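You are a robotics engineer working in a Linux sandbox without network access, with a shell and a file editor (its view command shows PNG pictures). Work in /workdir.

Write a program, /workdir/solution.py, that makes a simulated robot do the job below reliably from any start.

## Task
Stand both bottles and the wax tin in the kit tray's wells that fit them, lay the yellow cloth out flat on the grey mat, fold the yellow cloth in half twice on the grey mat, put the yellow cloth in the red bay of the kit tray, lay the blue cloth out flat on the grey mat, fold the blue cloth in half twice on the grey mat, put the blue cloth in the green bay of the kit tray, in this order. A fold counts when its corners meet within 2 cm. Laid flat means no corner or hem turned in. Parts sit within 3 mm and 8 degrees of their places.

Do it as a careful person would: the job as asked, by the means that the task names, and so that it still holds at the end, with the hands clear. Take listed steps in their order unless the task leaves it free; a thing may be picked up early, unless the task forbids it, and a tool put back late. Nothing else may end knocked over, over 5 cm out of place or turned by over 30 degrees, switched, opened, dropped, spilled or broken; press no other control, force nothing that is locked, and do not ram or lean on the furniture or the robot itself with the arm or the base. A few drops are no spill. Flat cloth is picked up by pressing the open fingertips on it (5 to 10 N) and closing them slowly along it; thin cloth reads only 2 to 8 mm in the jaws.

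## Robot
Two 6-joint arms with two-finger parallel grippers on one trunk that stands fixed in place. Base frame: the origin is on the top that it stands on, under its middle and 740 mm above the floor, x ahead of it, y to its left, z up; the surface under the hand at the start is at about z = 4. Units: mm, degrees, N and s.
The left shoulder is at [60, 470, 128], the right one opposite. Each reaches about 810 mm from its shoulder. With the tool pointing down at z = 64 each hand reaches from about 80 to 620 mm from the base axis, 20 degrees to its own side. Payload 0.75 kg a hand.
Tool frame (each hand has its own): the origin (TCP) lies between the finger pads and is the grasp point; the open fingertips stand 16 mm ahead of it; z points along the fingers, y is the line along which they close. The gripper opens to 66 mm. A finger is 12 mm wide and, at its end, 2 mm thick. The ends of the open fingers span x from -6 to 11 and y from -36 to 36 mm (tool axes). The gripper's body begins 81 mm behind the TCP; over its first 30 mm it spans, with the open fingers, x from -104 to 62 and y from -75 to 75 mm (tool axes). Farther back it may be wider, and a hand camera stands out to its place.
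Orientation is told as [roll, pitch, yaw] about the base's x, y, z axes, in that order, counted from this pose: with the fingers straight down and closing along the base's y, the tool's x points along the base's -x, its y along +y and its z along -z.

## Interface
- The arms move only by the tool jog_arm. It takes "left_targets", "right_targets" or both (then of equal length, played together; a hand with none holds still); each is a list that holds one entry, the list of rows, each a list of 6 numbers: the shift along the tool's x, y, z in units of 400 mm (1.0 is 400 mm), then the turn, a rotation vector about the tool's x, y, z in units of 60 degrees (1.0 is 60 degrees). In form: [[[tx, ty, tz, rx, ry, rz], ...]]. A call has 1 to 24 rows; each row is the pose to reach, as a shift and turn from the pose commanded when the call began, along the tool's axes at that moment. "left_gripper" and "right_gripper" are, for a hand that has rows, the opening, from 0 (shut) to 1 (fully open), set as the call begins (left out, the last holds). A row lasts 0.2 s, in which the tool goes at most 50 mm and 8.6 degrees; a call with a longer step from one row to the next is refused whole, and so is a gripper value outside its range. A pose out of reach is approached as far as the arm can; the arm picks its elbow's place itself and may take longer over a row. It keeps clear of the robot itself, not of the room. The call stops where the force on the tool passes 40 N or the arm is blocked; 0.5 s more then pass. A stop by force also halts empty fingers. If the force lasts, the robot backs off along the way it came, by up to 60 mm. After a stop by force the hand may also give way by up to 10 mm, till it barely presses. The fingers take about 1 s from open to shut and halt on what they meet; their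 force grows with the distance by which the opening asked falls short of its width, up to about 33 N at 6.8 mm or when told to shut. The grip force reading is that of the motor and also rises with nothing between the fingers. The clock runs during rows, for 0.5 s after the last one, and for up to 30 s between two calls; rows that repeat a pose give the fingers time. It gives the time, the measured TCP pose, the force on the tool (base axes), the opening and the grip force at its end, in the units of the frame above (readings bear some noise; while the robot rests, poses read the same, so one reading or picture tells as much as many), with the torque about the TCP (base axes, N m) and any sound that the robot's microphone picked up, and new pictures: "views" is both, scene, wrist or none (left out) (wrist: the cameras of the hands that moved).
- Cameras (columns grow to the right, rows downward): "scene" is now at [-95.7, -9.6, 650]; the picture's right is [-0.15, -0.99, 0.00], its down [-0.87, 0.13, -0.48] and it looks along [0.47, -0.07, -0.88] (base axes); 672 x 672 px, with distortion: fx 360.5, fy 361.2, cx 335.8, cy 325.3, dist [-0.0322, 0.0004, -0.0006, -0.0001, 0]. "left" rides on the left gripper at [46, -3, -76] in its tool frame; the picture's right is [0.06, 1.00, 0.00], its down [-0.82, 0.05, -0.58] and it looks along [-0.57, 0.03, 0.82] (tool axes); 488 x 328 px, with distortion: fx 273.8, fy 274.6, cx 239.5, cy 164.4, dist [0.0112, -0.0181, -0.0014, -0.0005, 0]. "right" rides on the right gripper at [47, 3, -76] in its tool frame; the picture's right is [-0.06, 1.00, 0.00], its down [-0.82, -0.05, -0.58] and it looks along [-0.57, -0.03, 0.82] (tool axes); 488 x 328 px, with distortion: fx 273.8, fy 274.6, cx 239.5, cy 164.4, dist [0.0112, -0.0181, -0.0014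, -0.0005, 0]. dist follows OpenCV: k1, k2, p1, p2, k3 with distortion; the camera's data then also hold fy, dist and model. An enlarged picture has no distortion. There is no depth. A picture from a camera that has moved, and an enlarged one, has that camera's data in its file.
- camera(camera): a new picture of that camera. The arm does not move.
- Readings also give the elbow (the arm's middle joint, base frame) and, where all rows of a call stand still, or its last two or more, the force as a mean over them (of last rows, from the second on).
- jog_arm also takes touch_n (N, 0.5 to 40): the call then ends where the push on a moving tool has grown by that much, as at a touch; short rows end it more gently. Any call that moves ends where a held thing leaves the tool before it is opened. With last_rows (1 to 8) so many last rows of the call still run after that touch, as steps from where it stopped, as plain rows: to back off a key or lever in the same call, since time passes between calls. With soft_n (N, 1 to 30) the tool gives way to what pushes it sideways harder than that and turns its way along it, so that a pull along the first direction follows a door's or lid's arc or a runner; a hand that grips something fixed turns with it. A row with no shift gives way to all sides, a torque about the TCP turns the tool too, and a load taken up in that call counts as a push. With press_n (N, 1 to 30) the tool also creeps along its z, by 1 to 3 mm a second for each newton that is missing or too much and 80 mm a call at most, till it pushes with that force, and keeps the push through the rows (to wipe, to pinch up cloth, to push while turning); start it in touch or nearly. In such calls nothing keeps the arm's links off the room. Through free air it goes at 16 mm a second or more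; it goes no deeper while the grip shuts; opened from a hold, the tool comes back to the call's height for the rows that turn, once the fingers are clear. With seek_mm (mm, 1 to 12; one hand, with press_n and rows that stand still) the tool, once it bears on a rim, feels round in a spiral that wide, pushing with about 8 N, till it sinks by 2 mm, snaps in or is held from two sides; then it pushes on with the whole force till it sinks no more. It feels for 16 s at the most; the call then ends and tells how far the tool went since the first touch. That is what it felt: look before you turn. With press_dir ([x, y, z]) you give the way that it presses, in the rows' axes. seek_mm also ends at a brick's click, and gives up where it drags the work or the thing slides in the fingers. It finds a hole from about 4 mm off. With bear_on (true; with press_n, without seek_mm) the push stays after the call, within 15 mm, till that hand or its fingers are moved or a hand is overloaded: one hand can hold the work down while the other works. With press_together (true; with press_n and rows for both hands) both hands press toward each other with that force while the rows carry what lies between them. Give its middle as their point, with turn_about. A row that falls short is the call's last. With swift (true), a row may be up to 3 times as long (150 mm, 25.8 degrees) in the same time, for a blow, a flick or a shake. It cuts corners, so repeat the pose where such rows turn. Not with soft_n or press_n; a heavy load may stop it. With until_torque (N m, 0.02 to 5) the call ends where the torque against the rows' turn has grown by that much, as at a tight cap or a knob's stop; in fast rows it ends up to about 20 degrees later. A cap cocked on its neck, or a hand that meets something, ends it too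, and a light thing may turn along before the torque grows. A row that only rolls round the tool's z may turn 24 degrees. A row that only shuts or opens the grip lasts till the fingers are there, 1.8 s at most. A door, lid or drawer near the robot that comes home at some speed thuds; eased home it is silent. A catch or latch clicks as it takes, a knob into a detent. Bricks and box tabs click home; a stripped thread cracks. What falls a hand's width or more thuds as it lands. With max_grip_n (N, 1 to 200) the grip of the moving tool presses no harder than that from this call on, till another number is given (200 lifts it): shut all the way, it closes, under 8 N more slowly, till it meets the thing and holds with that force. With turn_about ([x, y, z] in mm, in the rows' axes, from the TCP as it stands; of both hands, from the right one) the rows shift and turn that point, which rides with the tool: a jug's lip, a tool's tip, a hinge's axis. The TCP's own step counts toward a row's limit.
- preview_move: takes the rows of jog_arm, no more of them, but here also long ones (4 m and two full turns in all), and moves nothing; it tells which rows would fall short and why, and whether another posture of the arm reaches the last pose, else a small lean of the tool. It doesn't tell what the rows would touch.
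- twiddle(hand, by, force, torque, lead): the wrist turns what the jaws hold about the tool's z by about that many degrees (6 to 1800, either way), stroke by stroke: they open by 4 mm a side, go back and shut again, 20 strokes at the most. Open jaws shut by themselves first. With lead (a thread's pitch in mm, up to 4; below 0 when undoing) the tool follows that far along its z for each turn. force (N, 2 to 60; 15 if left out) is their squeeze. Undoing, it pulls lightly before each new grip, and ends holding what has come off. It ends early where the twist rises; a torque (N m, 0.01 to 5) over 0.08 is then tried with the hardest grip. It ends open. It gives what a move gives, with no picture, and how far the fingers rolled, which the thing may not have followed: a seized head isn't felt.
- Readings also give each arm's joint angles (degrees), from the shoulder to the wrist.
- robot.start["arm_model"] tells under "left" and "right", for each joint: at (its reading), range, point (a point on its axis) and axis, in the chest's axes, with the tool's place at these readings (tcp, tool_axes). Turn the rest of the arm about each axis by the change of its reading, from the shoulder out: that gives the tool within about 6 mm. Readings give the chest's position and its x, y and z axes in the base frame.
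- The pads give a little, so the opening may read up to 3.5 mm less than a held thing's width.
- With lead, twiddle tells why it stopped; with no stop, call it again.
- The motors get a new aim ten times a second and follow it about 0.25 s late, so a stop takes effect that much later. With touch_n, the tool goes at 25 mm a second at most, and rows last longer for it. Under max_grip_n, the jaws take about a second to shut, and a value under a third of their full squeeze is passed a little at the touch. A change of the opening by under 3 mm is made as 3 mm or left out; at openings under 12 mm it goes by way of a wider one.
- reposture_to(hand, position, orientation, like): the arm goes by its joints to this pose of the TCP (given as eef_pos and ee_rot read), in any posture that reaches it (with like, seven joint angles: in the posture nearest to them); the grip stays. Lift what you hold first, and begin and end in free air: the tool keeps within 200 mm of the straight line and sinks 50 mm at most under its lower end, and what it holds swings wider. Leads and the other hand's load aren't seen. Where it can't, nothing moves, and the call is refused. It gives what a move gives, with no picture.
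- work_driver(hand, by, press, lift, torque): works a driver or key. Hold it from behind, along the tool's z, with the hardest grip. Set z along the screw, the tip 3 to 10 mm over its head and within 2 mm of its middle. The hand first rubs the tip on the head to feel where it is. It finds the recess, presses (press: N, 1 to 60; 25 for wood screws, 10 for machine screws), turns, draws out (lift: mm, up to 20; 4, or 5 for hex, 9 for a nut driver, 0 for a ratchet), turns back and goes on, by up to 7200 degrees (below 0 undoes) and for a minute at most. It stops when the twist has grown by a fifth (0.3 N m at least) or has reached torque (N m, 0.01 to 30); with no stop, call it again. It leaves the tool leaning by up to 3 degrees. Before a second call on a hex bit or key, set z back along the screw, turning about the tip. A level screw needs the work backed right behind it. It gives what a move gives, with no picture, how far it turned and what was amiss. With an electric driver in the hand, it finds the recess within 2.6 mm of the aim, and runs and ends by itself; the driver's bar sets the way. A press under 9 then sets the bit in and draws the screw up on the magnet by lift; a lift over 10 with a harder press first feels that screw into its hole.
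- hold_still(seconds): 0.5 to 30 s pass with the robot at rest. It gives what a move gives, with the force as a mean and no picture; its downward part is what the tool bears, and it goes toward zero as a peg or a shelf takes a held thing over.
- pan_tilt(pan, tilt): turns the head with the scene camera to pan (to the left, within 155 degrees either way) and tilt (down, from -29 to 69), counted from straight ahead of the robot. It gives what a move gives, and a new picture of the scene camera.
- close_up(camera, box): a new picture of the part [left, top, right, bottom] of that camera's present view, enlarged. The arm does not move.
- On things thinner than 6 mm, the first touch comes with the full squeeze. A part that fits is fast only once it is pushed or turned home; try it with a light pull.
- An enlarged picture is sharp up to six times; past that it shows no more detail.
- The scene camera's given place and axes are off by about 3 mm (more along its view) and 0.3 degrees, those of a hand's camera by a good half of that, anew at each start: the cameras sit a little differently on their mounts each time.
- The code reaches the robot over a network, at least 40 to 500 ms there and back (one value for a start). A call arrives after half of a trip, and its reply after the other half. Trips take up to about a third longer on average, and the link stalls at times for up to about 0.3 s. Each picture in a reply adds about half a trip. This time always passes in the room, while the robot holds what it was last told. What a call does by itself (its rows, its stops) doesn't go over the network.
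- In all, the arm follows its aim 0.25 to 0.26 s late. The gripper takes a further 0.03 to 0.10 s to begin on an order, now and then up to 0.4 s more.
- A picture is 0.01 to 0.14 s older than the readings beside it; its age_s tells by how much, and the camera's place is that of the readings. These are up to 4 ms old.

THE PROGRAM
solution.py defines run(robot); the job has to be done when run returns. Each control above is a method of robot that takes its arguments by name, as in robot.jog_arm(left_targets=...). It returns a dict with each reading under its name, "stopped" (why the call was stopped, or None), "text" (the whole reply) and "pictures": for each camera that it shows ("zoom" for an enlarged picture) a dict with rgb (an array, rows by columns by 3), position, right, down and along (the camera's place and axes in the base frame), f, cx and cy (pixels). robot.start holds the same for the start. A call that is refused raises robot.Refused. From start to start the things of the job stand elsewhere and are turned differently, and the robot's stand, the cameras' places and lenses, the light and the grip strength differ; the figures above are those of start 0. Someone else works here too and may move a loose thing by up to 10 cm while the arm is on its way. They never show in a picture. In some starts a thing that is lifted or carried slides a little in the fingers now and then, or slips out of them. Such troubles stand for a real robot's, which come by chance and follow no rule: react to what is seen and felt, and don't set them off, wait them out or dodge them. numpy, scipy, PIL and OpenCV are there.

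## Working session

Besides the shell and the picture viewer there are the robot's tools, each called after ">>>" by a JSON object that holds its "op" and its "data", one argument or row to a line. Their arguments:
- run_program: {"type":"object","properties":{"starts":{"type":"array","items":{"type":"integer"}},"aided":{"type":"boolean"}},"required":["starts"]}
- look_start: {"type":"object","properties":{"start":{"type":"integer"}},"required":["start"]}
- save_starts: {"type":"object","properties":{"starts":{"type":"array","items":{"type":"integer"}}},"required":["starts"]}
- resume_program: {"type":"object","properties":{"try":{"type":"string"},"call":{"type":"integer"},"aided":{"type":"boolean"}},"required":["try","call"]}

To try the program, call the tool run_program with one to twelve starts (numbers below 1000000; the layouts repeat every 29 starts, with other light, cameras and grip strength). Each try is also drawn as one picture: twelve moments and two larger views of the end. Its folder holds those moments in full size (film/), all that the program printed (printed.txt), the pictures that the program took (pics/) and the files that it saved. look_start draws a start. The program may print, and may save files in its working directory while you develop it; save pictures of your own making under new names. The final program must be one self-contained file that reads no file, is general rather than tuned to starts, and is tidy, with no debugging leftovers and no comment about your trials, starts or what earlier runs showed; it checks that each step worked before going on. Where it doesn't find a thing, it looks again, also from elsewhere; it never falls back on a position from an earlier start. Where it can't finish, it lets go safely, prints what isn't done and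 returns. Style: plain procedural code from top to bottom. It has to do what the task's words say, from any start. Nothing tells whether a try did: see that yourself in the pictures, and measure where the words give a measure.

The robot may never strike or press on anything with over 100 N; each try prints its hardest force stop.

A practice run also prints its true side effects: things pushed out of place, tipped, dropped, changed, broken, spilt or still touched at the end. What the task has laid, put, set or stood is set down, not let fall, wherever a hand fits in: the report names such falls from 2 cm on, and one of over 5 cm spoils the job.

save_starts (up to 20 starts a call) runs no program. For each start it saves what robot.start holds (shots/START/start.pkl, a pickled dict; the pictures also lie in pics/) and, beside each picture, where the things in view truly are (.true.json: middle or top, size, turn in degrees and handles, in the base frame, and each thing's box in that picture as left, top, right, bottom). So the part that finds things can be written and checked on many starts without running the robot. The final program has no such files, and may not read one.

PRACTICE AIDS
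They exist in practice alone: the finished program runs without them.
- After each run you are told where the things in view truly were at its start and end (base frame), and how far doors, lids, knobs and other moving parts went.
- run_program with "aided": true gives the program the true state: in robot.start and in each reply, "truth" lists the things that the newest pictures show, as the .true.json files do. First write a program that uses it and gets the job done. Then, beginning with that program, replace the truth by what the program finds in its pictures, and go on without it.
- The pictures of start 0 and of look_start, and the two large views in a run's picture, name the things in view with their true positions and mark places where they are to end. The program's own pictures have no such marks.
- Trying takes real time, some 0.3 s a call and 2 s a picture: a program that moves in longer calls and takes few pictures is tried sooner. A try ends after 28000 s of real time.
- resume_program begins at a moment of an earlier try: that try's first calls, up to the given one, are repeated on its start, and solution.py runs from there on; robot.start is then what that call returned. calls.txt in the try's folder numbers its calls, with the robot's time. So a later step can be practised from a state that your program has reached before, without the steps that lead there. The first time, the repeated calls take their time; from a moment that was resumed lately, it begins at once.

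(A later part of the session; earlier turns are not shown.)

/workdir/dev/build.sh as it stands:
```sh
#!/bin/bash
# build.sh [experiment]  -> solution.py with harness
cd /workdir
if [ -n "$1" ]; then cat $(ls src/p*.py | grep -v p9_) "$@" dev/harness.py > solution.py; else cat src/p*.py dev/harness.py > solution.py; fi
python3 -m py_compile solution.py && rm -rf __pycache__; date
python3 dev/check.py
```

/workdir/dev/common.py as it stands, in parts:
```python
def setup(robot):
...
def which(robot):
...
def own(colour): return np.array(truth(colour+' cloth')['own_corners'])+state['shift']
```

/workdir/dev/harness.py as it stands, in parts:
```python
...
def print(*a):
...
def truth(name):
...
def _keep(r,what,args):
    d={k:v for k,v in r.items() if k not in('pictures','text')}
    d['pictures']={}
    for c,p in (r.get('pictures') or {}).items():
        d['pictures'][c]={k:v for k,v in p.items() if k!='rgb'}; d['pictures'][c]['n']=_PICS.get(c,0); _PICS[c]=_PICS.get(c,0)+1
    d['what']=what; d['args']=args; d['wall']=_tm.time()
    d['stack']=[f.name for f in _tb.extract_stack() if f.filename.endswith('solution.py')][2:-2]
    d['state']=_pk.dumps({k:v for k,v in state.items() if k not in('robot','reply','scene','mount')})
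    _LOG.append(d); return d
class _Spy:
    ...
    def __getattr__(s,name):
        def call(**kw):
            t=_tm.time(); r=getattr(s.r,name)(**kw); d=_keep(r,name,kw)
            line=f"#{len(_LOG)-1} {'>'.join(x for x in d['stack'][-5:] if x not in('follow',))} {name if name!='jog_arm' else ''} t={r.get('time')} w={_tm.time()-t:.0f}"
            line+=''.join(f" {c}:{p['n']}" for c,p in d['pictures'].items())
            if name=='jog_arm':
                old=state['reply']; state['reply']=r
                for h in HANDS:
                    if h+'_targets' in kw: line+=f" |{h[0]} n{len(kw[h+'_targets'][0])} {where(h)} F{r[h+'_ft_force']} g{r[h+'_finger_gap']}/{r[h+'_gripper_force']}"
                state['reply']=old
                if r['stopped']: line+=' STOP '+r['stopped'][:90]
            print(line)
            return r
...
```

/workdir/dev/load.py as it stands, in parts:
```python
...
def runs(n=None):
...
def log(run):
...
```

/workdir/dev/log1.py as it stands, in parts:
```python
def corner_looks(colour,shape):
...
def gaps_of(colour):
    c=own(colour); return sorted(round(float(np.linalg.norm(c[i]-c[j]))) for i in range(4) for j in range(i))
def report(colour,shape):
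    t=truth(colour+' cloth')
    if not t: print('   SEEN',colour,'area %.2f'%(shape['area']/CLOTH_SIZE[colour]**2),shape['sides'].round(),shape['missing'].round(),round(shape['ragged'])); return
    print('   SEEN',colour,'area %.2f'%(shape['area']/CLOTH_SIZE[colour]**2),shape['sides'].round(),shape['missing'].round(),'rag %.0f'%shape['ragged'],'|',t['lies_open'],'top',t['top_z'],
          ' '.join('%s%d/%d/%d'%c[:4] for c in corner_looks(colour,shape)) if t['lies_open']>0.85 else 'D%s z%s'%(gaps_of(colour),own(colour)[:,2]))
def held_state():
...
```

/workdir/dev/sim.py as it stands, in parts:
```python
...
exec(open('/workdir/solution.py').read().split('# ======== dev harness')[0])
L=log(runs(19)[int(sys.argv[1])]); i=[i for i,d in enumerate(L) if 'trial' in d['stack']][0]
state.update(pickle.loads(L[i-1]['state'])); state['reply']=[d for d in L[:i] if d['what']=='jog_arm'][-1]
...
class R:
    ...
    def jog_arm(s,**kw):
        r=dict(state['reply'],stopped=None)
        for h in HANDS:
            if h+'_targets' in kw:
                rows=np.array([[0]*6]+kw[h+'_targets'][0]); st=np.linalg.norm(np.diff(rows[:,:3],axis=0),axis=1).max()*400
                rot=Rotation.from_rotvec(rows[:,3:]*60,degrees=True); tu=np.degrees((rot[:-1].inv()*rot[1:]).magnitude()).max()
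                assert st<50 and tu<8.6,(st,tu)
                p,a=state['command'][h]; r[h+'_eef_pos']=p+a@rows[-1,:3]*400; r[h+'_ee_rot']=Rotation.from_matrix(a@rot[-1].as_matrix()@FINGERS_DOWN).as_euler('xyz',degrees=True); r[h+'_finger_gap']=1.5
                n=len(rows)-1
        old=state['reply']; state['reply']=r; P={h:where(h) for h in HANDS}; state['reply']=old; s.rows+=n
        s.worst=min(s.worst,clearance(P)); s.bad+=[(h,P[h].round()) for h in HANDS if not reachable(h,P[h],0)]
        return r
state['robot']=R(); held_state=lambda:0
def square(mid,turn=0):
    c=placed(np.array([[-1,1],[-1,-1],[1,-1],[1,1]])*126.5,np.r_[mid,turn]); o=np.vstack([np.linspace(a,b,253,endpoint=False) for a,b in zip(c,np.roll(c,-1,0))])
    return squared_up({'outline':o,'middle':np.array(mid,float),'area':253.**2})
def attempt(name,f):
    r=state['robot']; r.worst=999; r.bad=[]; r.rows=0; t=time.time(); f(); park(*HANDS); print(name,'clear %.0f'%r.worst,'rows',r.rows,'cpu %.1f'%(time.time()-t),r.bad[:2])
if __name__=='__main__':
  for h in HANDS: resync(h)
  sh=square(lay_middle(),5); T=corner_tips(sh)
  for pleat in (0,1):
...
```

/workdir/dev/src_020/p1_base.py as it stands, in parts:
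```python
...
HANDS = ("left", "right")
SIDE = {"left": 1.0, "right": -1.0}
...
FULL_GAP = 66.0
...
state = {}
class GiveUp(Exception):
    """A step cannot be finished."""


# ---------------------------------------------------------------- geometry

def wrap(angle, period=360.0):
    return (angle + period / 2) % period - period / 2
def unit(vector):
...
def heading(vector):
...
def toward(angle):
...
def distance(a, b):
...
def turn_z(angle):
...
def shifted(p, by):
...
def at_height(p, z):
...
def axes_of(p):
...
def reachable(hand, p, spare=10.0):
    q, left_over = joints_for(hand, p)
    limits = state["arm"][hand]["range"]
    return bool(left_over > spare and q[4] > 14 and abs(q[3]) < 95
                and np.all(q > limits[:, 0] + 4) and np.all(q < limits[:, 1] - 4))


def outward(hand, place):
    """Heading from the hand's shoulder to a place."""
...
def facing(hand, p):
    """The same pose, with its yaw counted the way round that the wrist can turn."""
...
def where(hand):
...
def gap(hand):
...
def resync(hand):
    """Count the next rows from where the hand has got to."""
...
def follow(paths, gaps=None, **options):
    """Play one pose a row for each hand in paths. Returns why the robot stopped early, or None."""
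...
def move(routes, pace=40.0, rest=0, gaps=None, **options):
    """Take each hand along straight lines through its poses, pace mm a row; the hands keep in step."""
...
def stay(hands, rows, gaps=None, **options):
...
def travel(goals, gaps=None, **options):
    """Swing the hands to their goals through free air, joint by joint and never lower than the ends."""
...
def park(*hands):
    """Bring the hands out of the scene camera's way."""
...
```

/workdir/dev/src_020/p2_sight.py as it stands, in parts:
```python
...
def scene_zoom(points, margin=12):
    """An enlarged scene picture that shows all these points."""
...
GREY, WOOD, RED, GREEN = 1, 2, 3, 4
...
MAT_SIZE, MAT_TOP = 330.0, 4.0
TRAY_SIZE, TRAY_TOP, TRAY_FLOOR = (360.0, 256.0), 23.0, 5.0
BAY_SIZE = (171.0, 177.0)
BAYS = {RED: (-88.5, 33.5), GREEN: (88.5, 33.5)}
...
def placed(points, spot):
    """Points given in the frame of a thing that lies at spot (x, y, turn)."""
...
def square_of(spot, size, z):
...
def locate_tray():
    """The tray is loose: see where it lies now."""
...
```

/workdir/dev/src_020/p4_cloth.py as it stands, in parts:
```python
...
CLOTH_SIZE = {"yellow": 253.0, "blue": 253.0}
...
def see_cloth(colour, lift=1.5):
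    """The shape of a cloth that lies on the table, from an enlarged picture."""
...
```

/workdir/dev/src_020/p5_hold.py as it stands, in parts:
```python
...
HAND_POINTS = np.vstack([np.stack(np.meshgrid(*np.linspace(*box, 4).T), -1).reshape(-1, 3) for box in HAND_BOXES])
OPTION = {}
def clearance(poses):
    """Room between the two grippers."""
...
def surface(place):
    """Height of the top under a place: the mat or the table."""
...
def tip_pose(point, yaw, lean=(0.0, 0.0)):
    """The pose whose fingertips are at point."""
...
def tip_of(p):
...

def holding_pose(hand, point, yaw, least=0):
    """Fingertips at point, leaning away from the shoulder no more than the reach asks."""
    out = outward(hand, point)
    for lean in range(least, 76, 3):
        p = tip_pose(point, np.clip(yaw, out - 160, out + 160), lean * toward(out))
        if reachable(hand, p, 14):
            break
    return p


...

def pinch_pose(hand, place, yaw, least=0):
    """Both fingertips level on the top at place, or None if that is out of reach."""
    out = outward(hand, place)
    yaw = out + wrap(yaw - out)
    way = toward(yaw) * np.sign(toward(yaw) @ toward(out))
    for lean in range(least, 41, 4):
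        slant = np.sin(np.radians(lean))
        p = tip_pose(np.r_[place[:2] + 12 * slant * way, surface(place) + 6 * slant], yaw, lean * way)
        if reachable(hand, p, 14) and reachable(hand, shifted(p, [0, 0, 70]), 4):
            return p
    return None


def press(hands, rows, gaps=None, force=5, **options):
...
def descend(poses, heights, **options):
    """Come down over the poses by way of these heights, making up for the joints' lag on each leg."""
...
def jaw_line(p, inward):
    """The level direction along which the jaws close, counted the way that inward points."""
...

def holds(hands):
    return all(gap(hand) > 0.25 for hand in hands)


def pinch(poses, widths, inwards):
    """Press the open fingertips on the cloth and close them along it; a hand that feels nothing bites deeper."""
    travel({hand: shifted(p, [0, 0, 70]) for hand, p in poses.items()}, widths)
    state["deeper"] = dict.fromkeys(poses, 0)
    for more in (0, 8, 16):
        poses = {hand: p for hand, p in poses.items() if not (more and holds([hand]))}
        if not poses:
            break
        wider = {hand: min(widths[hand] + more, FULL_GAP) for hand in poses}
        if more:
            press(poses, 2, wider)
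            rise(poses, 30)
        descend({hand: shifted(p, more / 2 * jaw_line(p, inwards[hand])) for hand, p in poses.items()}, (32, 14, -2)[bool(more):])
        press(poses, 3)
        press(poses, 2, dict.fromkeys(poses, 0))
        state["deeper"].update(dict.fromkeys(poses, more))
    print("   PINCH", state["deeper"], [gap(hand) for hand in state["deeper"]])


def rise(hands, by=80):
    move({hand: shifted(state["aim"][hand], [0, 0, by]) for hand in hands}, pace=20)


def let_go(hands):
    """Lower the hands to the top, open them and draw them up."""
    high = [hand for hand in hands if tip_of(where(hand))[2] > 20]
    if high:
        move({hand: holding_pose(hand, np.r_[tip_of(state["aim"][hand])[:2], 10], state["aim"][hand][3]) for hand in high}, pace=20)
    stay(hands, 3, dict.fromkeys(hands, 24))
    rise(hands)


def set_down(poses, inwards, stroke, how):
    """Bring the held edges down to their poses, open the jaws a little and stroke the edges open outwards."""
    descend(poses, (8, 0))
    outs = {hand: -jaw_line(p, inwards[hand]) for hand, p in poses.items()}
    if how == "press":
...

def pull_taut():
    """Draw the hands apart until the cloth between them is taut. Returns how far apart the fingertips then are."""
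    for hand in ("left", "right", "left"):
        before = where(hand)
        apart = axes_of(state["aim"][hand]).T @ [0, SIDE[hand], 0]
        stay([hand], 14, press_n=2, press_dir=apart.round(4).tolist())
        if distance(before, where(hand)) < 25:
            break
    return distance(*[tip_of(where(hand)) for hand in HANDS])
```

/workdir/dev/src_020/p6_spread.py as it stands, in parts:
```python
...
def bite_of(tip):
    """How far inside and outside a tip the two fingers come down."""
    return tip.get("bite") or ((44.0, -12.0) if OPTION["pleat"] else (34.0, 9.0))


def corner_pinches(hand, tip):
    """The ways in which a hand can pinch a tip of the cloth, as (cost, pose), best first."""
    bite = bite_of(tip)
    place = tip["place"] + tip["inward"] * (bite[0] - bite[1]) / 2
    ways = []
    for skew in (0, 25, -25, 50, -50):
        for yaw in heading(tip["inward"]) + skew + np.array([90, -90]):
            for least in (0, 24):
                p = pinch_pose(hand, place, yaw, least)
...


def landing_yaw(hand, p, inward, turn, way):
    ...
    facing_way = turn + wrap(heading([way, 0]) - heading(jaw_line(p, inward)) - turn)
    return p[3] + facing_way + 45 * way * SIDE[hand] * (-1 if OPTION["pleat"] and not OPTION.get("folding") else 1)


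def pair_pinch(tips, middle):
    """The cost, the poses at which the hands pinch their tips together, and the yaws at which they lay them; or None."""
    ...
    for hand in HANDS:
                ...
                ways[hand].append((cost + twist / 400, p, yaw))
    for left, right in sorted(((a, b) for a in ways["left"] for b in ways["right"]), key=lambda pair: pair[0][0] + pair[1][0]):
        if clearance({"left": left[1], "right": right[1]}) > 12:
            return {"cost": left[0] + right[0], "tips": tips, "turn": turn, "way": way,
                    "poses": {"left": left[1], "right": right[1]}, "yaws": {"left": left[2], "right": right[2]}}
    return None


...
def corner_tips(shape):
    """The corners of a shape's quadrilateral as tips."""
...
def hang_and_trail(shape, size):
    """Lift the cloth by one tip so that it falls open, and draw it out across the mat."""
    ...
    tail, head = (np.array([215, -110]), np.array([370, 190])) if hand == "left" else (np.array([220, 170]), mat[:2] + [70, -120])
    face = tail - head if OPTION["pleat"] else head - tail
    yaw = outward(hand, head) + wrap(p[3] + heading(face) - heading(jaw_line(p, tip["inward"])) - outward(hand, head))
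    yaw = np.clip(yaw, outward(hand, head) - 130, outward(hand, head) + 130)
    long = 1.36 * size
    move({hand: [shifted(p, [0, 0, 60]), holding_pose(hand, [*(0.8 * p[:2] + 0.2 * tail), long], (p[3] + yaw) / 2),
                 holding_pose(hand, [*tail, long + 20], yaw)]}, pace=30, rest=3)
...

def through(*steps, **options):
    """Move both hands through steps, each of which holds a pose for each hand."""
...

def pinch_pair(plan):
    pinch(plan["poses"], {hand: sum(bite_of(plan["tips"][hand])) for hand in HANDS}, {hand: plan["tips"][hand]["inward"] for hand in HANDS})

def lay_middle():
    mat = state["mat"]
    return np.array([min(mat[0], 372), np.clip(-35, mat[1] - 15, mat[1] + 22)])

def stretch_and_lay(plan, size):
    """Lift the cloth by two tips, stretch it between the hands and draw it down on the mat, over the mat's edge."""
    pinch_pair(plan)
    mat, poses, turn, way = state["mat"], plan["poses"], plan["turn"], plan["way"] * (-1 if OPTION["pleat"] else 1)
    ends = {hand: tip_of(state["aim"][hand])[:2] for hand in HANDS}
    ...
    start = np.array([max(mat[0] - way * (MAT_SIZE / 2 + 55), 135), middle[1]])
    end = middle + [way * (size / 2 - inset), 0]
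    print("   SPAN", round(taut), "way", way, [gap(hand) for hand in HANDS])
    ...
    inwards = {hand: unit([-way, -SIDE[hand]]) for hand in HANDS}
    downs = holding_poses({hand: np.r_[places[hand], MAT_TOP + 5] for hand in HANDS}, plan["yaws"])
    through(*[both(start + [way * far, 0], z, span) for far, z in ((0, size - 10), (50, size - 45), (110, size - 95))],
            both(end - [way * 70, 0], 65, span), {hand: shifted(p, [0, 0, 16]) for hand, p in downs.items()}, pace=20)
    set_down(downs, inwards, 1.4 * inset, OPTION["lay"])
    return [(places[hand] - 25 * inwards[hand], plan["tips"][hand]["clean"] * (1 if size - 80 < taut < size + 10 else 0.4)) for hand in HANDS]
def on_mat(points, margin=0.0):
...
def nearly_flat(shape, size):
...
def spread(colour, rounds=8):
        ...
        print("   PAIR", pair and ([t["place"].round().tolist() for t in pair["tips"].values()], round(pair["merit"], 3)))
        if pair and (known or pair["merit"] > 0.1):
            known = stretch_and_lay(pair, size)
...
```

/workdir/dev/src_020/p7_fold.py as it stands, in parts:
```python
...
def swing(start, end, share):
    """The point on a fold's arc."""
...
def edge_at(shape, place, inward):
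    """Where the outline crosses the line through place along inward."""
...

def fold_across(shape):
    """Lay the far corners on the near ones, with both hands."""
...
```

```bash
cd /workdir; python3 - <<'E'
import re
p='src/p1_base.py'; s=open(p).read()
s=s.replace('''    """A step cannot be finished."""
''','''    """A step cannot be finished."""


class Setback(Exception):
    """A move with cloth went wrong: let go, look again and go on from what is seen."""
''')
open(p,'w').write(s)

p='src/p5_hold.py'; s=open(p).read()
a=s.index('def holding_pose(hand'); b=s.index('def pinch_pose(')
s=s[:a]+'''def holding_pose(hand, point, yaw, tilt=(0.0, 0.0), least=0):
    """Fingertips at point and leaning by tilt, and away from the shoulder no more than the reach asks."""
    out = outward(hand, point)
    for lean in range(least, 76, 3):
        p = tip_pose(point, np.clip(yaw, out - 160, out + 160), lean * toward(out) + np.array(tilt) * min(1, 1.4 - lean / 40))
        if reachable(hand, p, 14):
            return p
    raise Setback("out of reach")


def holding_poses(points, yaws, tilts=None):
    """Poses for the hands, leaning apart as far as they need."""
    for least in range(0, 46, 5):
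        poses = {hand: holding_pose(hand, points[hand], yaws[hand], tilts[hand] if tilts else (0, 0), least) for hand in points}
        if len(poses) == 1 or clearance(poses) > 20:
            return poses
    raise Setback("no room for both hands")


'''+s[b:]
s=s.replace("np.array(tilt) * min(1, 1.4 - lean / 40))","np.array(tilt) * np.clip(1.4 - lean / 30, 0, 1))")
a=s.index('def holds(hands)'); b=s.index('def pull_taut')
s=s[:a]+'''def holds(hands):
    return all(gap(hand) > 0.55 for hand in hands)


def touch_down(poses, heights, force):
    """Come down on the poses until the fingertips press with that force."""
    descend(poses, heights + (-5,))
    for rows in (3, 2):
        press(poses, rows, force=force)


def pinch(poses, widths, inwards):
    """Press the open fingertips on the cloth; the inner one pins it while the outer one sweeps its edge up.

    A hand that feels nothing bites deeper. Returns by how much.
    """
    inwards = {hand: jaw_line(p, inwards[hand]) for hand, p in poses.items()}
    poses = {hand: shifted(p, np.r_[0, 0, 0, 0, 1.5 * inwards[hand]]) for hand, p in poses.items()}
    travel({hand: shifted(p, [0, 0, 70]) for hand, p in poses.items()}, widths)
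    deeper, empty = dict.fromkeys(poses, 0), list(poses)
    for more in (0, 8, 16):
        wider = {hand: min(widths[hand] + more, FULL_GAP) for hand in empty}
        if more:
            press(empty, 2, wider)
            rise(empty, 30)
        touch_down({hand: shifted(poses[hand], more / 2 * inwards[hand]) for hand in empty}, (14,) if more else (32, 14), 7)
        follow({hand: [shifted(state["aim"][hand], np.r_[(wider[hand] / 2 + 3) * inwards[hand], -2] * share * OPTION["scoop"]) for share in (0.7, 1, 1)]
                for hand in empty}, dict.fromkeys(empty, 0), press_n=7)
        stay(empty, 2, dict.fromkeys(empty, 0))
        deeper.update(dict.fromkeys(empty, more))
        empty = [hand for hand in empty if not holds([hand])]
        print("   PINCH", more, [(hand[0], gap(hand), state["reply"][hand + "_gripper_force"]) for hand in poses])
        if not empty:
            return deeper
    raise Setback("the cloth was not caught")


def carry(*steps, **options):
    """Move the hands that hold cloth through steps, each of which holds a pose for each hand."""
    stopped = move({hand: [step[hand] for step in steps] for hand in steps[0]}, **options)
    if stopped or not all(gap(hand) > 0.15 for hand in steps[0]):
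        raise Setback(stopped or "the cloth slipped out")


def raised(poses, by):
    return {hand: shifted(p, [0, 0, by]) for hand, p in poses.items()}


def rise(hands, by=80):
    move({hand: shifted(state["aim"][hand], [0, 0, by]) for hand in hands}, pace=20)


def let_go():
    """Lower what the hands still hold, open them and draw them up."""
    for hand in HANDS:
        resync(hand)
    for hand in HANDS:
        point, p = tip_of(where(hand)), where(hand)
        if holds([hand]) and gap(hand) < 14 and point[2] > 45:
            move({hand: shifted(p, [0, 0, 40 - point[2]])}, pace=25)
    stay(HANDS, 3, dict.fromkeys(HANDS, 30))
    move({hand: at_height(state["aim"][hand], max(state["aim"][hand][2], 140)) for hand in HANDS}, pace=25)


def glide(poses, by, legs):
    """Shift the hands from the poses, leg by leg, so that the soft joints keep their height."""
    for leg in range(legs):
        for hand in poses:
            resync(hand)
        move({hand: shifted(p, by[hand] * (leg + 1) / legs) for hand, p in poses.items()}, pace=8)


def set_down(poses, inwards, stroke):
    """Bring the held edges down to their poses, open the jaws a little and slide them off outwards."""
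    descend(poses, (8, 0))
    stay(poses, 2, dict.fromkeys(poses, 14))
    glide(poses, {hand: -(stroke + 8) * jaw_line(p, inwards[hand]) for hand, p in poses.items()}, 3)
    rise(poses, 70)


def flat_pinch(hand, place, line):
    """The handiest pose with both fingertips on the top at place and the jaws along line."""
    ways = [p for p in (pinch_pose(hand, place, heading(line) + turn) for turn in (90, -90)) if p is not None]
    if not ways:
        raise Setback("out of reach")
    return min(ways, key=lambda p: abs(p[3] - outward(hand, place)))


def smooth_out(hand, corner, inward, far, how):
    """Pin the cloth far inside a corner with one finger, and stroke the corner flat with the other."""
    p = flat_pinch(hand, corner + far * inward, inward)
    travel({hand: shifted(p, [0, 0, 70])}, {hand: 0})
    descend({hand: p}, (25, -2))
    press([hand], 3, force=3)
    if how == "hover":
        glide({hand: at_height(p, where(hand)[2] + 5)}, {hand: -(far + 6) * inward}, int(far / 18) + 1)
    else:
        wide = min(far + 4, FULL_GAP)
        follow({hand: [shifted(state["aim"][hand], -wide / 2 * share * inward) for share in (0.3, 0.6, 0.9, 1, 1)]}, {hand: wide}, press_n=3)
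    rise([hand], 70)


def slide(shape, by):
    """Press a closed fingertip of each hand on the flat cloth and draw it along."""
    ahead = shape["corners"].mean(0) + [85 * by[0] / np.abs(by).sum(), 0]
    places = {hand: ahead + [0, 100 * SIDE[hand]] for hand in HANDS}
    poses = {hand: flat_pinch(hand, places[hand], [0, 1]) for hand in HANDS}
    travel(raised(poses, 60), dict.fromkeys(poses, 0))
    touch_down(poses, (20,), 3)
    move({hand: shifted(state["aim"][hand], by + 4 * unit(by)) for hand in poses}, pace=8, press_n=3)
    rise(poses, 60)


'''+s[b:]
open(p,'w').write(s)

p='src/p6_spread.py'; s=open(p).read()
s=s.replace('''tip.get("bite") or ((44.0, -12.0) if OPTION["pleat"] else (34.0, 9.0))''','''tip.get("bite") or (34.0, 9.0)''')
s=s.replace(''' * (-1 if OPTION["pleat"] and not OPTION.get("folding") else 1)''','')
s=s.replace('''    face = tail - head if OPTION["pleat"] else head - tail
    yaw = outward(hand, head) + wrap(p[3] + heading(face) -''','''    yaw = outward(hand, head) + wrap(p[3] + heading(head - tail) -''')
a=s.index('    move({hand: [shifted(p, [0, 0, 60]), holding_pose'); b=s.index('def pinch_pair')
s=s[:a]+'''    carry({hand: shifted(p, [0, 0, 60])}, {hand: holding_pose(hand, [*(0.8 * p[:2] + 0.2 * tail), long], (p[3] + yaw) / 2)},
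          {hand: holding_pose(hand, [*tail, long + 20], yaw)}, pace=30, rest=3)
    tilt = OPTION["lay"] * unit(tail - head)
    carry(*[{hand: holding_pose(hand, [*(tail + share * (head - tail)), z], yaw, share * tilt)}
            for share, z in ((0.2, long - 70), (0.75, 70), (1, 30))], pace=25)
    set_down({hand: holding_pose(hand, [*head, surface(head) + 9], yaw, tilt)}, {hand: unit(tail - head)}, bite_of(tip)[0])
    return [(head + 20 * unit(head - tail), tip["clean"])]


'''+s[b:]
s=s.replace('''    pinch(plan["poses"], {hand: sum''','''    return pinch(plan["poses"], {hand: sum''')
s=s.replace('''    return np.array([min(mat[0], 372), np.clip(-35, mat[1] - 15, mat[1] + 22)])''','''    return np.array([min(mat[0], 376), np.clip(-45, mat[1] - 22, mat[1] + 12)])''')
s=s.replace('''plan["way"] * (-1 if OPTION["pleat"] else 1)''','plan["way"]')
s=s.replace("through(","carry(")
s=s.replace('''    downs = holding_poses({hand: np.r_[places[hand], MAT_TOP + 5] for hand in HANDS}, plan["yaws"])''','''    downs = holding_poses({hand: np.r_[places[hand], MAT_TOP + 9] for hand in HANDS}, plan["yaws"],
                          {hand: OPTION["lay"] * inwards[hand] for hand in HANDS})''')
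s=s.replace('''{hand: shifted(p, [0, 0, 16]) for hand, p in downs.items()}, pace=20)
    set_down(downs, inwards, 1.4 * inset, OPTION["lay"])''','''raised(downs, 16), pace=20)
    set_down(downs, inwards, 1.4 * inset)''')
s=s.replace("end = middle + [way * (size / 2 - inset), 0]","end = middle + [way * (size / 2 - inset - 4), 0]")
a=s.index('        if pair and (known or')
s=s[:a]+'''        try:
            known = stretch_and_lay(pair, size) if pair and (known or pair["merit"] > 0.1) else hang_and_trail(shape, size)
        except (Setback, state["robot"].Refused) as trouble:
            print("   SETBACK", trouble)
            let_go()
            known = []
    return see_cloth(colour)
'''
open(p,'w').write(s)

p='src/p7_fold.py'; s=open(p).read()
a=s.index('def fold_across')
s=s[:a]+'''def fold_over(starts, ends, pinches, yaws, inwards, tilt, z, stroke):
    """Swing the held edges from starts to ends, tip the fingers back so that the edges lie forward, and let go."""
    def poses_at(share, points):
        turns = {hand: share * (yaws[hand] - p[3]) for hand, p in pinches.items()}
        return holding_poses(points, {hand: p[3] + turns[hand] for hand, p in pinches.items()},
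                             {hand: turn_z(turns[hand])[:2, :2] @ p[4:] + tilt * np.clip(2 * share - 0.5, 0, 1) * inwards[hand]
                              for hand, p in pinches.items()})

    arc = [poses_at(share, {hand: swing(starts[hand], ends[hand], share) for hand in pinches})
           for share in (0.12, 0.25, 0.37, 0.5, 0.63, 0.75)]
    downs = poses_at(1, {hand: np.r_[ends[hand], z] for hand in pinches})
    carry(*arc, raised(downs, 18), pace=15, views="wrist")
    held_state()
    set_down(downs, inwards, stroke)


def fold_across(shape):
    """Lay the far corners on the near ones, with both hands."""
    corners = corner_tips(shape)
    depth = OPTION["depth"]
    tips = {"left": dict(corners[3], bite=(depth, 9)), "right": dict(corners[2], bite=(depth, 9))}
    goals = {"left": corners[0], "right": corners[1]}
    plan = pair_pinch(tips, shape["middle"])
    if plan is None:
        raise Setback("the far corners are out of reach")
    deeper = pinch_pair(plan)
    starts, ends = ({hand: side[hand]["place"] + (depth + deeper[hand]) * side[hand]["inward"] for hand in HANDS} for side in (tips, goals))
    fold_over(starts, ends, plan["poses"], plan["yaws"], {hand: goals[hand]["inward"] for hand in HANDS}, OPTION["fold"], MAT_TOP + 11, depth)


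def scoop(edge, inward, depth, yaw=None):
    """Take all layers of an edge with the right hand. Returns its pose, and the place of the cloth that it pins."""
    place = edge + inward * (depth - 8) / 2
    p = flat_pinch("right", place, inward) if yaw is None else pinch_pose("right", place, yaw)
    deeper = pinch({"right": p}, {"right": depth + 8}, {"right": inward})["right"]
    return p, edge + (depth + deeper) * inward


def fold_along(shape):
    """Lay one end of the folded cloth on its other end."""
    near_left, near_right, far_right, far_left = shape["corners"]
    share = OPTION["share"]
    start, end = near_right + share * (far_right - near_right), near_left + share * (far_left - near_left)
    if OPTION["tilt"]:
        start, end = end, start
    way = unit(end - start)
    p, held = scoop(edge_at(shape, start, way), way, 28)
    depth = (held - start) @ way
    fold_over({"right": held}, {"right": end - depth * way}, {"right": p}, {"right": p[3]}, {"right": -way}, OPTION["tilt"],
              MAT_TOP + (14 if OPTION["tilt"] else 12), depth)


def stow(shape, felt):
    """Take the folded cloth by its spine and draw it into its bay."""
    near_left, near_right, far_right, far_left = shape["corners"]
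    a, b = (far_left, near_left) if OPTION["tilt"] else (near_right, far_right)
    inward, tray = toward(heading(b - a) + 90), state["tray"]
    p, held = scoop(edge_at(shape, (a + b) / 2, inward), inward, 34, heading(inward) - 90)
    back = toward(tray[2] + 90)
    end = placed(BAYS[felt], tray) - back * ((shape["corners"].mean(0) - held) @ inward + 8)
    yaw = heading(back) - 90
    if OPTION["tilt"]:
        hung = shape["corners"].mean(0)
        route = [(np.r_[held + 15 * inward, 60], p[3]), (np.r_[hung, 135], p[3]), (np.r_[end + 250 * back, 135], yaw), (np.r_[end + 180 * back, 75], yaw)]
    else:
        route = [(np.r_[held - 10 * inward, 50], p[3]), (np.r_[end + 180 * back, 72], yaw)]
    carry(*[{"right": holding_pose("right", *step)} for step in route], pace=20)
    scene_zoom(np.insert([end + 300 * back, end - 50 * back], 2, 0, 1))
    resync("right")
    down = facing("right", tip_pose(np.r_[end, TRAY_FLOOR + 12], yaw, -10 * back))
    carry({"right": holding_pose("right", np.r_[end + 60 * back, 66], yaw)}, raised({"right": down}, 20), pace=15)
    set_down({"right": down}, {"right": back}, 12)
'''
open(p,'w').write(s)

p='dev/harness.py'; s=open(p).read()
s=s[:s.index('def report(colour')]
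s=s.replace("if r['stopped']: line+=' STOP '+r['stopped'][:90]","if r['stopped']: line+=' STOP '+r['stopped'][:120]")
s=s.replace("d['what']=what;","d['text']=r.get('text','')[:600] if what=='jog_arm' and ('press_n' in args or r.get('stopped')) else ''; d['what']=what;")
open(p,'w').write(s)
E
cat > dev/e14.py <<'E'
def see_stowed(colour,felt):
    park(*HANDS); locate_tray(); b=placed(BAYS[felt],state['tray'])
    scene_zoom(square_of(np.r_[b,0],BAY_SIZE,5)); t=truth(colour+' cloth')
    print('   STOWED',gaps_of(colour),own(colour)[:,2],t['lies_open'],(np.array(t['corners'])[:,:2]+state['shift'][:2]-b).round().tolist(),t['top_z'])
def corners(colour,shape):
    print('   CORNERS',own(colour).round().astype(int).tolist(),shape['corners'].round().astype(int).tolist())
def do_cloth(colour,felt,k):
    size=CLOTH_SIZE[colour]; state['colour']=colour; locate_tray()
    shape=spread(colour,6)
    if not nearly_flat(shape,size): return
    for i in range(4):
        if corner_looks(colour,shape)[i][0] in 'UX' or corner_looks(colour,shape)[i][3]>13:
            t=corner_tips(shape)[i]; print('   IRON',i); smooth_out(('left','right','right','left')[i],t['place'],t['inward'],44,OPTION['iron']); shape=see_cloth(colour)
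    by=lay_middle()-shape['corners'].mean(0)
    if not on_mat(shape['corners'],4) or np.abs(by).max()>14:
        print('   SLIDE',by); slide(shape,by); shape=see_cloth(colour); print('   SLID',lay_middle()-shape['corners'].mean(0))
    print('   FOLD1'); fold_across(shape)
    shape=see_cloth(colour,3); corners(colour,shape)
    print('   FOLD2'); fold_along(shape)
    shape=see_cloth(colour,5); corners(colour,shape)
    ends=(1,2) if OPTION['tilt'] else (0,3)
    if not OPTION['tilt'] or gaps_of(colour)[-1]>20:
        for i in ends[::-1]:
            t=corner_tips(shape)[i]; smooth_out('right' if OPTION['tilt'] else 'left',t['place'],t['inward'],66,OPTION['iron'])
        shape=see_cloth(colour,5); corners(colour,shape)
    print('   STOW'); locate_tray(); stow(shape,felt); see_stowed(colour,felt)
def run(robot):
    setup(robot); k=which(robot)
    for n,(colour,felt) in enumerate((('yellow',RED),('blue',GREEN))):
        tilt,share=((30,.45),(0,.5),(30,.3),(18,.45),(0,.3),(30,.45))[(k+3*n)%6]
        OPTION.update(lay=(30,18)[(k//2+n)%2],depth=(26,32)[(k//3+n)%2],fold=(30,18)[(k//4+n)%2],tilt=tilt,share=share,scoop=(1,1,0)[(k+n)%3],iron=('hover','pin')[(k//6+n)%2])
        print('   CASE',k,colour,' '.join(f'{a}={b}' for a,b in OPTION.items()))
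        try: do_cloth(colour,felt,k)
        except (GiveUp,Setback,robot.Refused) as e: print('   GIVEUP',e); let_go()
E
dev/build.sh dev/keys.py dev/resume.py dev/common.py dev/log1.py dev/e14.py
python3 - <<'E'
s=open('/workdir/dev/sim.py').read()
s=s[:s.index("if __name__")].replace("L=log(runs(19)[int(sys.argv[1])]); i=[i for i,d in enumerate(L) if 'trial' in d['stack']][0]","L=log(runs(20)[int(sys.argv[1])]); i=[i for i,d in enumerate(L) if 'do_cloth' in d['stack']][0]")
s=s.replace("r[h+'_finger_gap']=1.5","r[h+'_finger_gap']=1.5; r[h+'_gripper_force']=30")
s=s.replace("def square(mid,turn=0):\n    c=placed(np.array([[-1,1],[-1,-1],[1,-1],[1,1]])*126.5,np.r_[mid,turn]); o=np.vstack([np.linspace(a,b,253,endpoint=False)","def square(mid,turn=0,half=(126.5,126.5)):\n    c=placed(np.array([[-1,1],[-1,-1],[1,-1],[1,1]])*half,np.r_[mid,turn]); o=np.vstack([np.linspace(a,b,int(distance(a,b)),endpoint=False)")
s=s.replace("t=time.time(); f(); park","t=time.time()\n    try: f()\n    except Setback as e: _p('SETBACK',e)\n    park").replace("; print(name,","; _p(name,")
s+='''_p=print; print=lambda *a:0; scene_zoom=lambda *a:0
if __name__=='__main__':
  for h in HANDS: resync(h)
  m=lay_middle(); sh=square(m,5); T=corner_tips(sh); _p(state['mat'])
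  OPTION.update(lay=30,depth=32,fold=30,tilt=30,share=.45,scoop=1)
  for I in ((3,2),(0,1)):
        plan=pair_pinch({'left':T[I[0]],'right':T[I[1]]},sh['middle'])
        attempt(('lay',I),lambda:stretch_and_lay(plan,253))
  for t in T: attempt('hang',lambda:hang_and_trail({'tips':[t]},253))
  attempt('fold',lambda:fold_across(sh))
  for by in ((20,5),(-3,-20)): attempt('slide',lambda:slide(sh,np.array(by,float)))
  for i in range(4): attempt('iron',lambda:smooth_out(('left','right','right','left')[i],T[i]['place'],T[i]['inward'],44,'pin'))
  for tilt in (0,30):
    OPTION['tilt']=tilt
    attempt('fold2',lambda:fold_along(square(m-[62,-8],3,(63,126))))
    pk=square(m+[-62,-62 if tilt else 62],3,(63,63)); t=corner_tips(pk)
    for i in ((1,2) if tilt else (0,3)): attempt('iron',lambda:smooth_out('right' if tilt else 'left',t[i]['place'],t[i]['inward'],66,'hover'))
    for felt in (RED,GREEN): attempt('stow',lambda:stow(pk,felt))
'''
open('/workdir/dev/sim.py','w').write(s)
E
python3 dev/sim.py 8; python3 dev/sim.py 10
```

```text
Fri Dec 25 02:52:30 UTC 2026
undefined: set()
[394.11 -12.27  -0.02]
('lay', (3, 2)) clear 0 rows 143 cpu 0.9 []
('lay', (0, 1)) clear 0 rows 138 cpu 0.6 []
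hang clear 175 rows 102 cpu 0.4 []
hang clear 175 rows 112 cpu 0.5 []
hang clear 176 rows 119 cpu 0.5 []
hang clear 229 rows 123 cpu 0.5 [('left', array([ 365.,  238.,   23., -172.,  -14.,  -27.]))]
SETBACK out of reach
fold clear 0 rows 45 cpu 0.4 []
slide clear 50 rows 48 cpu 0.2 []
slide clear 50 rows 47 cpu 0.2 []
iron clear 324 rows 56 cpu 0.1 []
iron clear 416 rows 60 cpu 0.1 []
iron clear 453 rows 44 cpu 0.1 []
iron clear 405 rows 47 cpu 0.1 []
fold2 clear 237 rows 81 cpu 0.2 [('right', array([297.,  99.,  31.,   3.,   2.,   5.]))]
iron clear 315 rows 63 cpu 0.1 []
iron clear 339 rows 53 cpu 0.1 []
stow clear 329 rows 71 cpu 0.2 []
stow clear 329 rows 79 cpu 0.2 []
SETBACK out of reach
fold2 clear 219 rows 54 cpu 0.2 []
iron clear 389 rows 65 cpu 0.2 []
iron clear 396 rows 48 cpu 0.1 []
stow clear 330 rows 116 cpu 0.3 []
stow clear 351 rows 120 cpu 0.3 []
[341.11 -59.08  -0.09]
('lay', (3, 2)) clear 0 rows 144 cpu 0.7 []
('lay', (0, 1)) clear 0 rows 137 cpu 0.6 []
hang clear 174 rows 99 cpu 0.4 []
hang clear 174 rows 110 cpu 0.5 []
hang clear 175 rows 119 cpu 0.5 []
hang clear 230 rows 124 cpu 0.5 [('left', array([ 368.,  225.,   23., -172.,  -14.,  -27.])), ('left', array([ 365.,  238.,   23., -172.,  -14.,  -27.]))]
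SETBACK out of reach
fold clear 0 rows 45 cpu 0.4 []
slide clear 50 rows 48 cpu 0.2 []
slide clear 50 rows 47 cpu 0.2 []
iron clear 318 rows 56 cpu 0.1 []
iron clear 433 rows 60 cpu 0.1 []
iron clear 452 rows 43 cpu 0.1 []
iron clear 379 rows 47 cpu 0.1 []
fold2 clear 231 rows 80 cpu 0.2 [('right', array([265.,  91.,  31.,   3.,  -0.,   0.]))]
iron clear 308 rows 63 cpu 0.1 []
iron clear 322 rows 53 cpu 0.1 []
stow clear 340 rows 73 cpu 0.2 []
stow clear 340 rows 79 cpu 0.2 []
fold2 clear 226 rows 79 cpu 0.3 []
iron clear 406 rows 65 cpu 0.3 []
iron clear 399 rows 46 cpu 0.2 []
stow clear 359 rows 115 cpu 0.3 []
stow clear 362 rows 118 cpu 0.3 []
```

```bash
cd /workdir; cat > /tmp/d.py <<'E'
import sys,traceback; sys.argv=['x','8']; __name__='x'
exec(open('/workdir/dev/sim.py').read())
for h in HANDS: resync(h)
m=lay_middle(); sh=square(m,0); T=corner_tips(sh)
OPTION.update(lay=30,depth=32,fold=30,tilt=30,share=.45,scoop=1)
_f=follow
def follow(paths,*a,**k):
    r=_f(paths,*a,**k)
    if len(paths)==2: _p(round(min(clearance({h:paths[h][i] for h in HANDS}) for i in range(len(paths['left'])))),[paths[h][-1].round() for h in HANDS])
    return r
_h=holding_pose
def holding_pose(*a):
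    try: return _h(*a)
    except Setback: _p('FAIL',a); raise
attempt('fold',lambda:fold_across(sh))
attempt('fold2',lambda:fold_along(square(m-[62,-8],3,(63,126))))
attempt('fold2',lambda:fold_along(square(m-[62,0],0,(63,126))))
E
python3 /tmp/d.py
```

```text
28 [array([494.,  84.,  90., -45.,  -1.,  -1.]), array([ 494., -153.,   90.,   45.,   -1.,    1.])]
28 [array([494.,  84.,  52., -45.,  -1.,  -1.]), array([ 494., -153.,   52.,   45.,   -1.,    1.])]
28 [array([494.,  84.,  34., -45.,  -1.,  -1.]), array([ 494., -153.,   34.,   45.,   -1.,    1.])]
28 [array([494.,  84.,  15., -45.,  -1.,  -1.]), array([ 494., -153.,   15.,   45.,   -1.,    1.])]
28 [array([494.,  84.,  15., -45.,  -1.,  -1.]), array([ 494., -153.,   15.,   45.,   -1.,    1.])]
28 [array([494.,  84.,  15., -45.,  -1.,  -1.]), array([ 494., -153.,   15.,   45.,   -1.,    1.])]
0 [array([478.,  67.,  13., -45.,  -1.,  -1.]), array([ 478., -136.,   13.,   45.,   -1.,    1.])]
0 [array([478.,  67.,  13., -45.,  -1.,  -1.]), array([ 478., -136.,   13.,   45.,   -1.,    1.])]
1 [array([ 266.,   75.,   47., -135.,   21.,  -21.]), array([ 266., -144.,   47.,  135.,   21.,   21.])]
70 [array([ 266.,   75.,   37., -135.,   21.,  -21.]), array([ 266., -144.,   37.,  135.,   21.,   21.])]
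70 [array([ 266.,   75.,   29., -135.,   21.,  -21.]), array([ 266., -144.,   29.,  135.,   21.,   21.])]
70 [array([ 266.,   75.,   29., -135.,   21.,  -21.]), array([ 266., -144.,   29.,  135.,   21.,   21.])]
79 [array([ 257.,   85.,   29., -135.,   21.,  -21.]), array([ 257., -153.,   29.,  135.,   21.,   21.])]
98 [array([ 248.,   94.,   29., -135.,   21.,  -21.]), array([ 248., -163.,   29.,  135.,   21.,   21.])]
117 [array([ 238.,  104.,   29., -135.,   21.,  -21.]), array([ 238., -172.,   29.,  135.,   21.,   21.])]
126 [array([ 238.,  104.,   99., -135.,   21.,  -21.]), array([ 238., -172.,   99.,  135.,   21.,   21.])]
133 [array([240., 440., 270.,  -9.,   0.,  -0.]), array([ 240., -440.,  270.,    9.,   -0.,   -0.])]
fold clear 0 rows 91 cpu 0.7 []
FAIL ('right', array([311.34, -95.8 ,  62.21]), np.float64(2.9999999855614448), array([22.4 , 31.21]), 0)
SETBACK out of reach
fold2 clear 219 rows 54 cpu 0.2 []
FAIL ('right', array([ 307.7 , -132.27,   18.  ]), np.float64(-1.4323944697025581e-08), array([20., 30.]), 0)
SETBACK out of reach
fold2 clear 221 rows 54 cpu 0.2 []
```

```bash
cd /workdir; python3 - <<'E'
p='src/p5_hold.py'; s=open(p).read()
a=s.index('    for lean in range(least, 76, 3):'); b=s.index('    raise Setback("out of reach")')
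s=s[:a]+'''    ways = [(lean, share) for lean in range(least, 76, 3) for share in (1, 0.85, 0.7, 0.5, 0.25, 0)[:6 if np.any(tilt) else 1]]
    for lean, share in sorted(ways, key=lambda way: way[0] - 30 * way[1]):
        p = tip_pose(point, np.clip(yaw, out - 160, out + 160), lean * toward(out) + share * np.array(tilt))
        if reachable(hand, p, 14) and (HAND_POINTS[64:] @ axes_of(p)[2]).min() + p[2] > 16:
            return p
'''+s[b:]
s=s.replace("return p\n    raise Setback(\"out of reach\")\n\n\ndef holding_poses","return p\n    raise Setback(\"out of reach\")\n\n\ndef holding_poses")
open(p,'w').write(s)
p='src/p6_spread.py'; s=open(p).read()
s=s.replace("for least in (0, 24):","for least in (0, 8, 16, 24):")
s=s.replace('''        if clearance({"left": left[1], "right": right[1]}) > 12:
            return {"cost": left[0] + right[0], "tips": tips, "turn": turn, "way": way,
                    "poses": {"left": left[1], "right": right[1]}, "yaws": {"left": left[2], "right": right[2]}}''','''        poses = {"left": left[1], "right": right[1]}
        closed = {hand: shifted(p, 18 * jaw_line(p, tips[hand]["inward"])) for hand, p in poses.items()}
        if clearance(closed) > 10 and clearance(poses) > 10:
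            return {"cost": left[0] + right[0], "tips": tips, "turn": turn, "way": way,
                    "poses": poses, "yaws": {"left": left[2], "right": right[2]}}''')
s=s.replace("key=lambda pair: pair[0][0] + pair[1][0]):","key=lambda pair: pair[0][0] ** 2 + pair[1][0] ** 2)[:300]:")
open(p,'w').write(s)
E
dev/build.sh dev/keys.py dev/resume.py dev/common.py dev/log1.py dev/e14.py; python3 /tmp/d.py | tail -16; python3 dev/sim.py 8
```

```text
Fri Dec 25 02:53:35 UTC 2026
undefined: set()
38 [array([494.,  84.,  16., -45.,   5.,  -7.]), array([ 494., -153.,   15.,   45.,   -1.,    1.])]
38 [array([494.,  84.,  16., -45.,   5.,  -7.]), array([ 494., -153.,   15.,   45.,   -1.,    1.])]
10 [array([477.,  68.,  14., -45.,   5.,  -7.]), array([ 478., -136.,   13.,   45.,   -1.,    1.])]
10 [array([477.,  68.,  14., -45.,   5.,  -7.]), array([ 478., -136.,   13.,   45.,   -1.,    1.])]
14 [array([ 268.,   77.,   47., -135.,   16.,  -27.]), array([ 266., -144.,   47.,  135.,   21.,   21.])]
85 [array([ 268.,   77.,   37., -135.,   16.,  -27.]), array([ 266., -144.,   37.,  135.,   21.,   21.])]
85 [array([ 268.,   77.,   29., -135.,   16.,  -27.]), array([ 266., -144.,   29.,  135.,   21.,   21.])]
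85 [array([ 268.,   77.,   29., -135.,   16.,  -27.]), array([ 266., -144.,   29.,  135.,   21.,   21.])]
94 [array([ 258.,   86.,   29., -135.,   16.,  -27.]), array([ 257., -153.,   29.,  135.,   21.,   21.])]
112 [array([ 248.,   95.,   29., -135.,   16.,  -27.]), array([ 248., -163.,   29.,  135.,   21.,   21.])]
130 [array([ 239.,  104.,   29., -135.,   16.,  -27.]), array([ 238., -172.,   29.,  135.,   21.,   21.])]
139 [array([ 239.,  104.,   99., -135.,   16.,  -27.]), array([ 238., -172.,   99.,  135.,   21.,   21.])]
147 [array([240., 440., 270.,  -9.,   0.,  -0.]), array([ 240., -440.,  270.,    9.,   -0.,   -0.])]
fold clear 10 rows 90 cpu 0.7 [('left', array([ 248.,   95.,   29., -135.,   16.,  -27.])), ('left', array([ 239.,  104.,   29., -135.,   16.,  -27.]))]
fold2 clear 219 rows 79 cpu 0.2 []
fold2 clear 221 rows 78 cpu 0.3 []
[394.11 -12.27  -0.02]
('lay', (3, 2)) clear 8 rows 143 cpu 0.9 []
('lay', (0, 1)) clear 8 rows 138 cpu 0.7 []
hang clear 175 rows 102 cpu 0.5 []
hang clear 175 rows 112 cpu 0.5 []
hang clear 176 rows 119 cpu 0.6 []
hang clear 229 rows 123 cpu 0.9 [('left', array([ 365.,  238.,   23., -172.,  -14.,  -27.]))]
fold clear 10 rows 89 cpu 0.6 []
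slide clear 50 rows 48 cpu 0.3 []
slide clear 50 rows 47 cpu 0.2 []
iron clear 324 rows 56 cpu 0.1 []
iron clear 416 rows 60 cpu 0.2 []
iron clear 453 rows 44 cpu 0.1 []
iron clear 405 rows 47 cpu 0.1 []
fold2 clear 237 rows 81 cpu 0.4 [('right', array([297.,  99.,  31.,   3.,   2.,   5.]))]
iron clear 315 rows 63 cpu 0.2 []
iron clear 339 rows 53 cpu 0.2 []
stow clear 329 rows 71 cpu 0.2 []
stow clear 329 rows 79 cpu 0.3 []
fold2 clear 219 rows 79 cpu 0.2 []
iron clear 389 rows 65 cpu 0.2 []
iron clear 396 rows 48 cpu 0.2 []
stow clear 330 rows 116 cpu 0.3 []
stow clear 351 rows 120 cpu 0.5 []
```

```bash
cd /workdir; sed -i 's/q\[4\] > 14/q[4] > 18/' src/p1_base.py; dev/build.sh dev/keys.py dev/resume.py dev/common.py dev/log1.py dev/e14.py; python3 dev/sim.py 8 | grep -vE '\[\]$'
```

```text
undefined: set()
[394.11 -12.27  -0.02]
hang clear 229 rows 123 cpu 0.6 [('left', array([ 365.,  238.,   23., -172.,  -14.,  -27.]))]
fold clear 10 rows 88 cpu 0.7 [('right', array([ 249., -180.,   29.,  135.,   16.,   20.]))]
fold2 clear 237 rows 81 cpu 0.8 [('right', array([297.,  99.,  31.,   3.,   2.,   5.]))]
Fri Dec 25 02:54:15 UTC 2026
```

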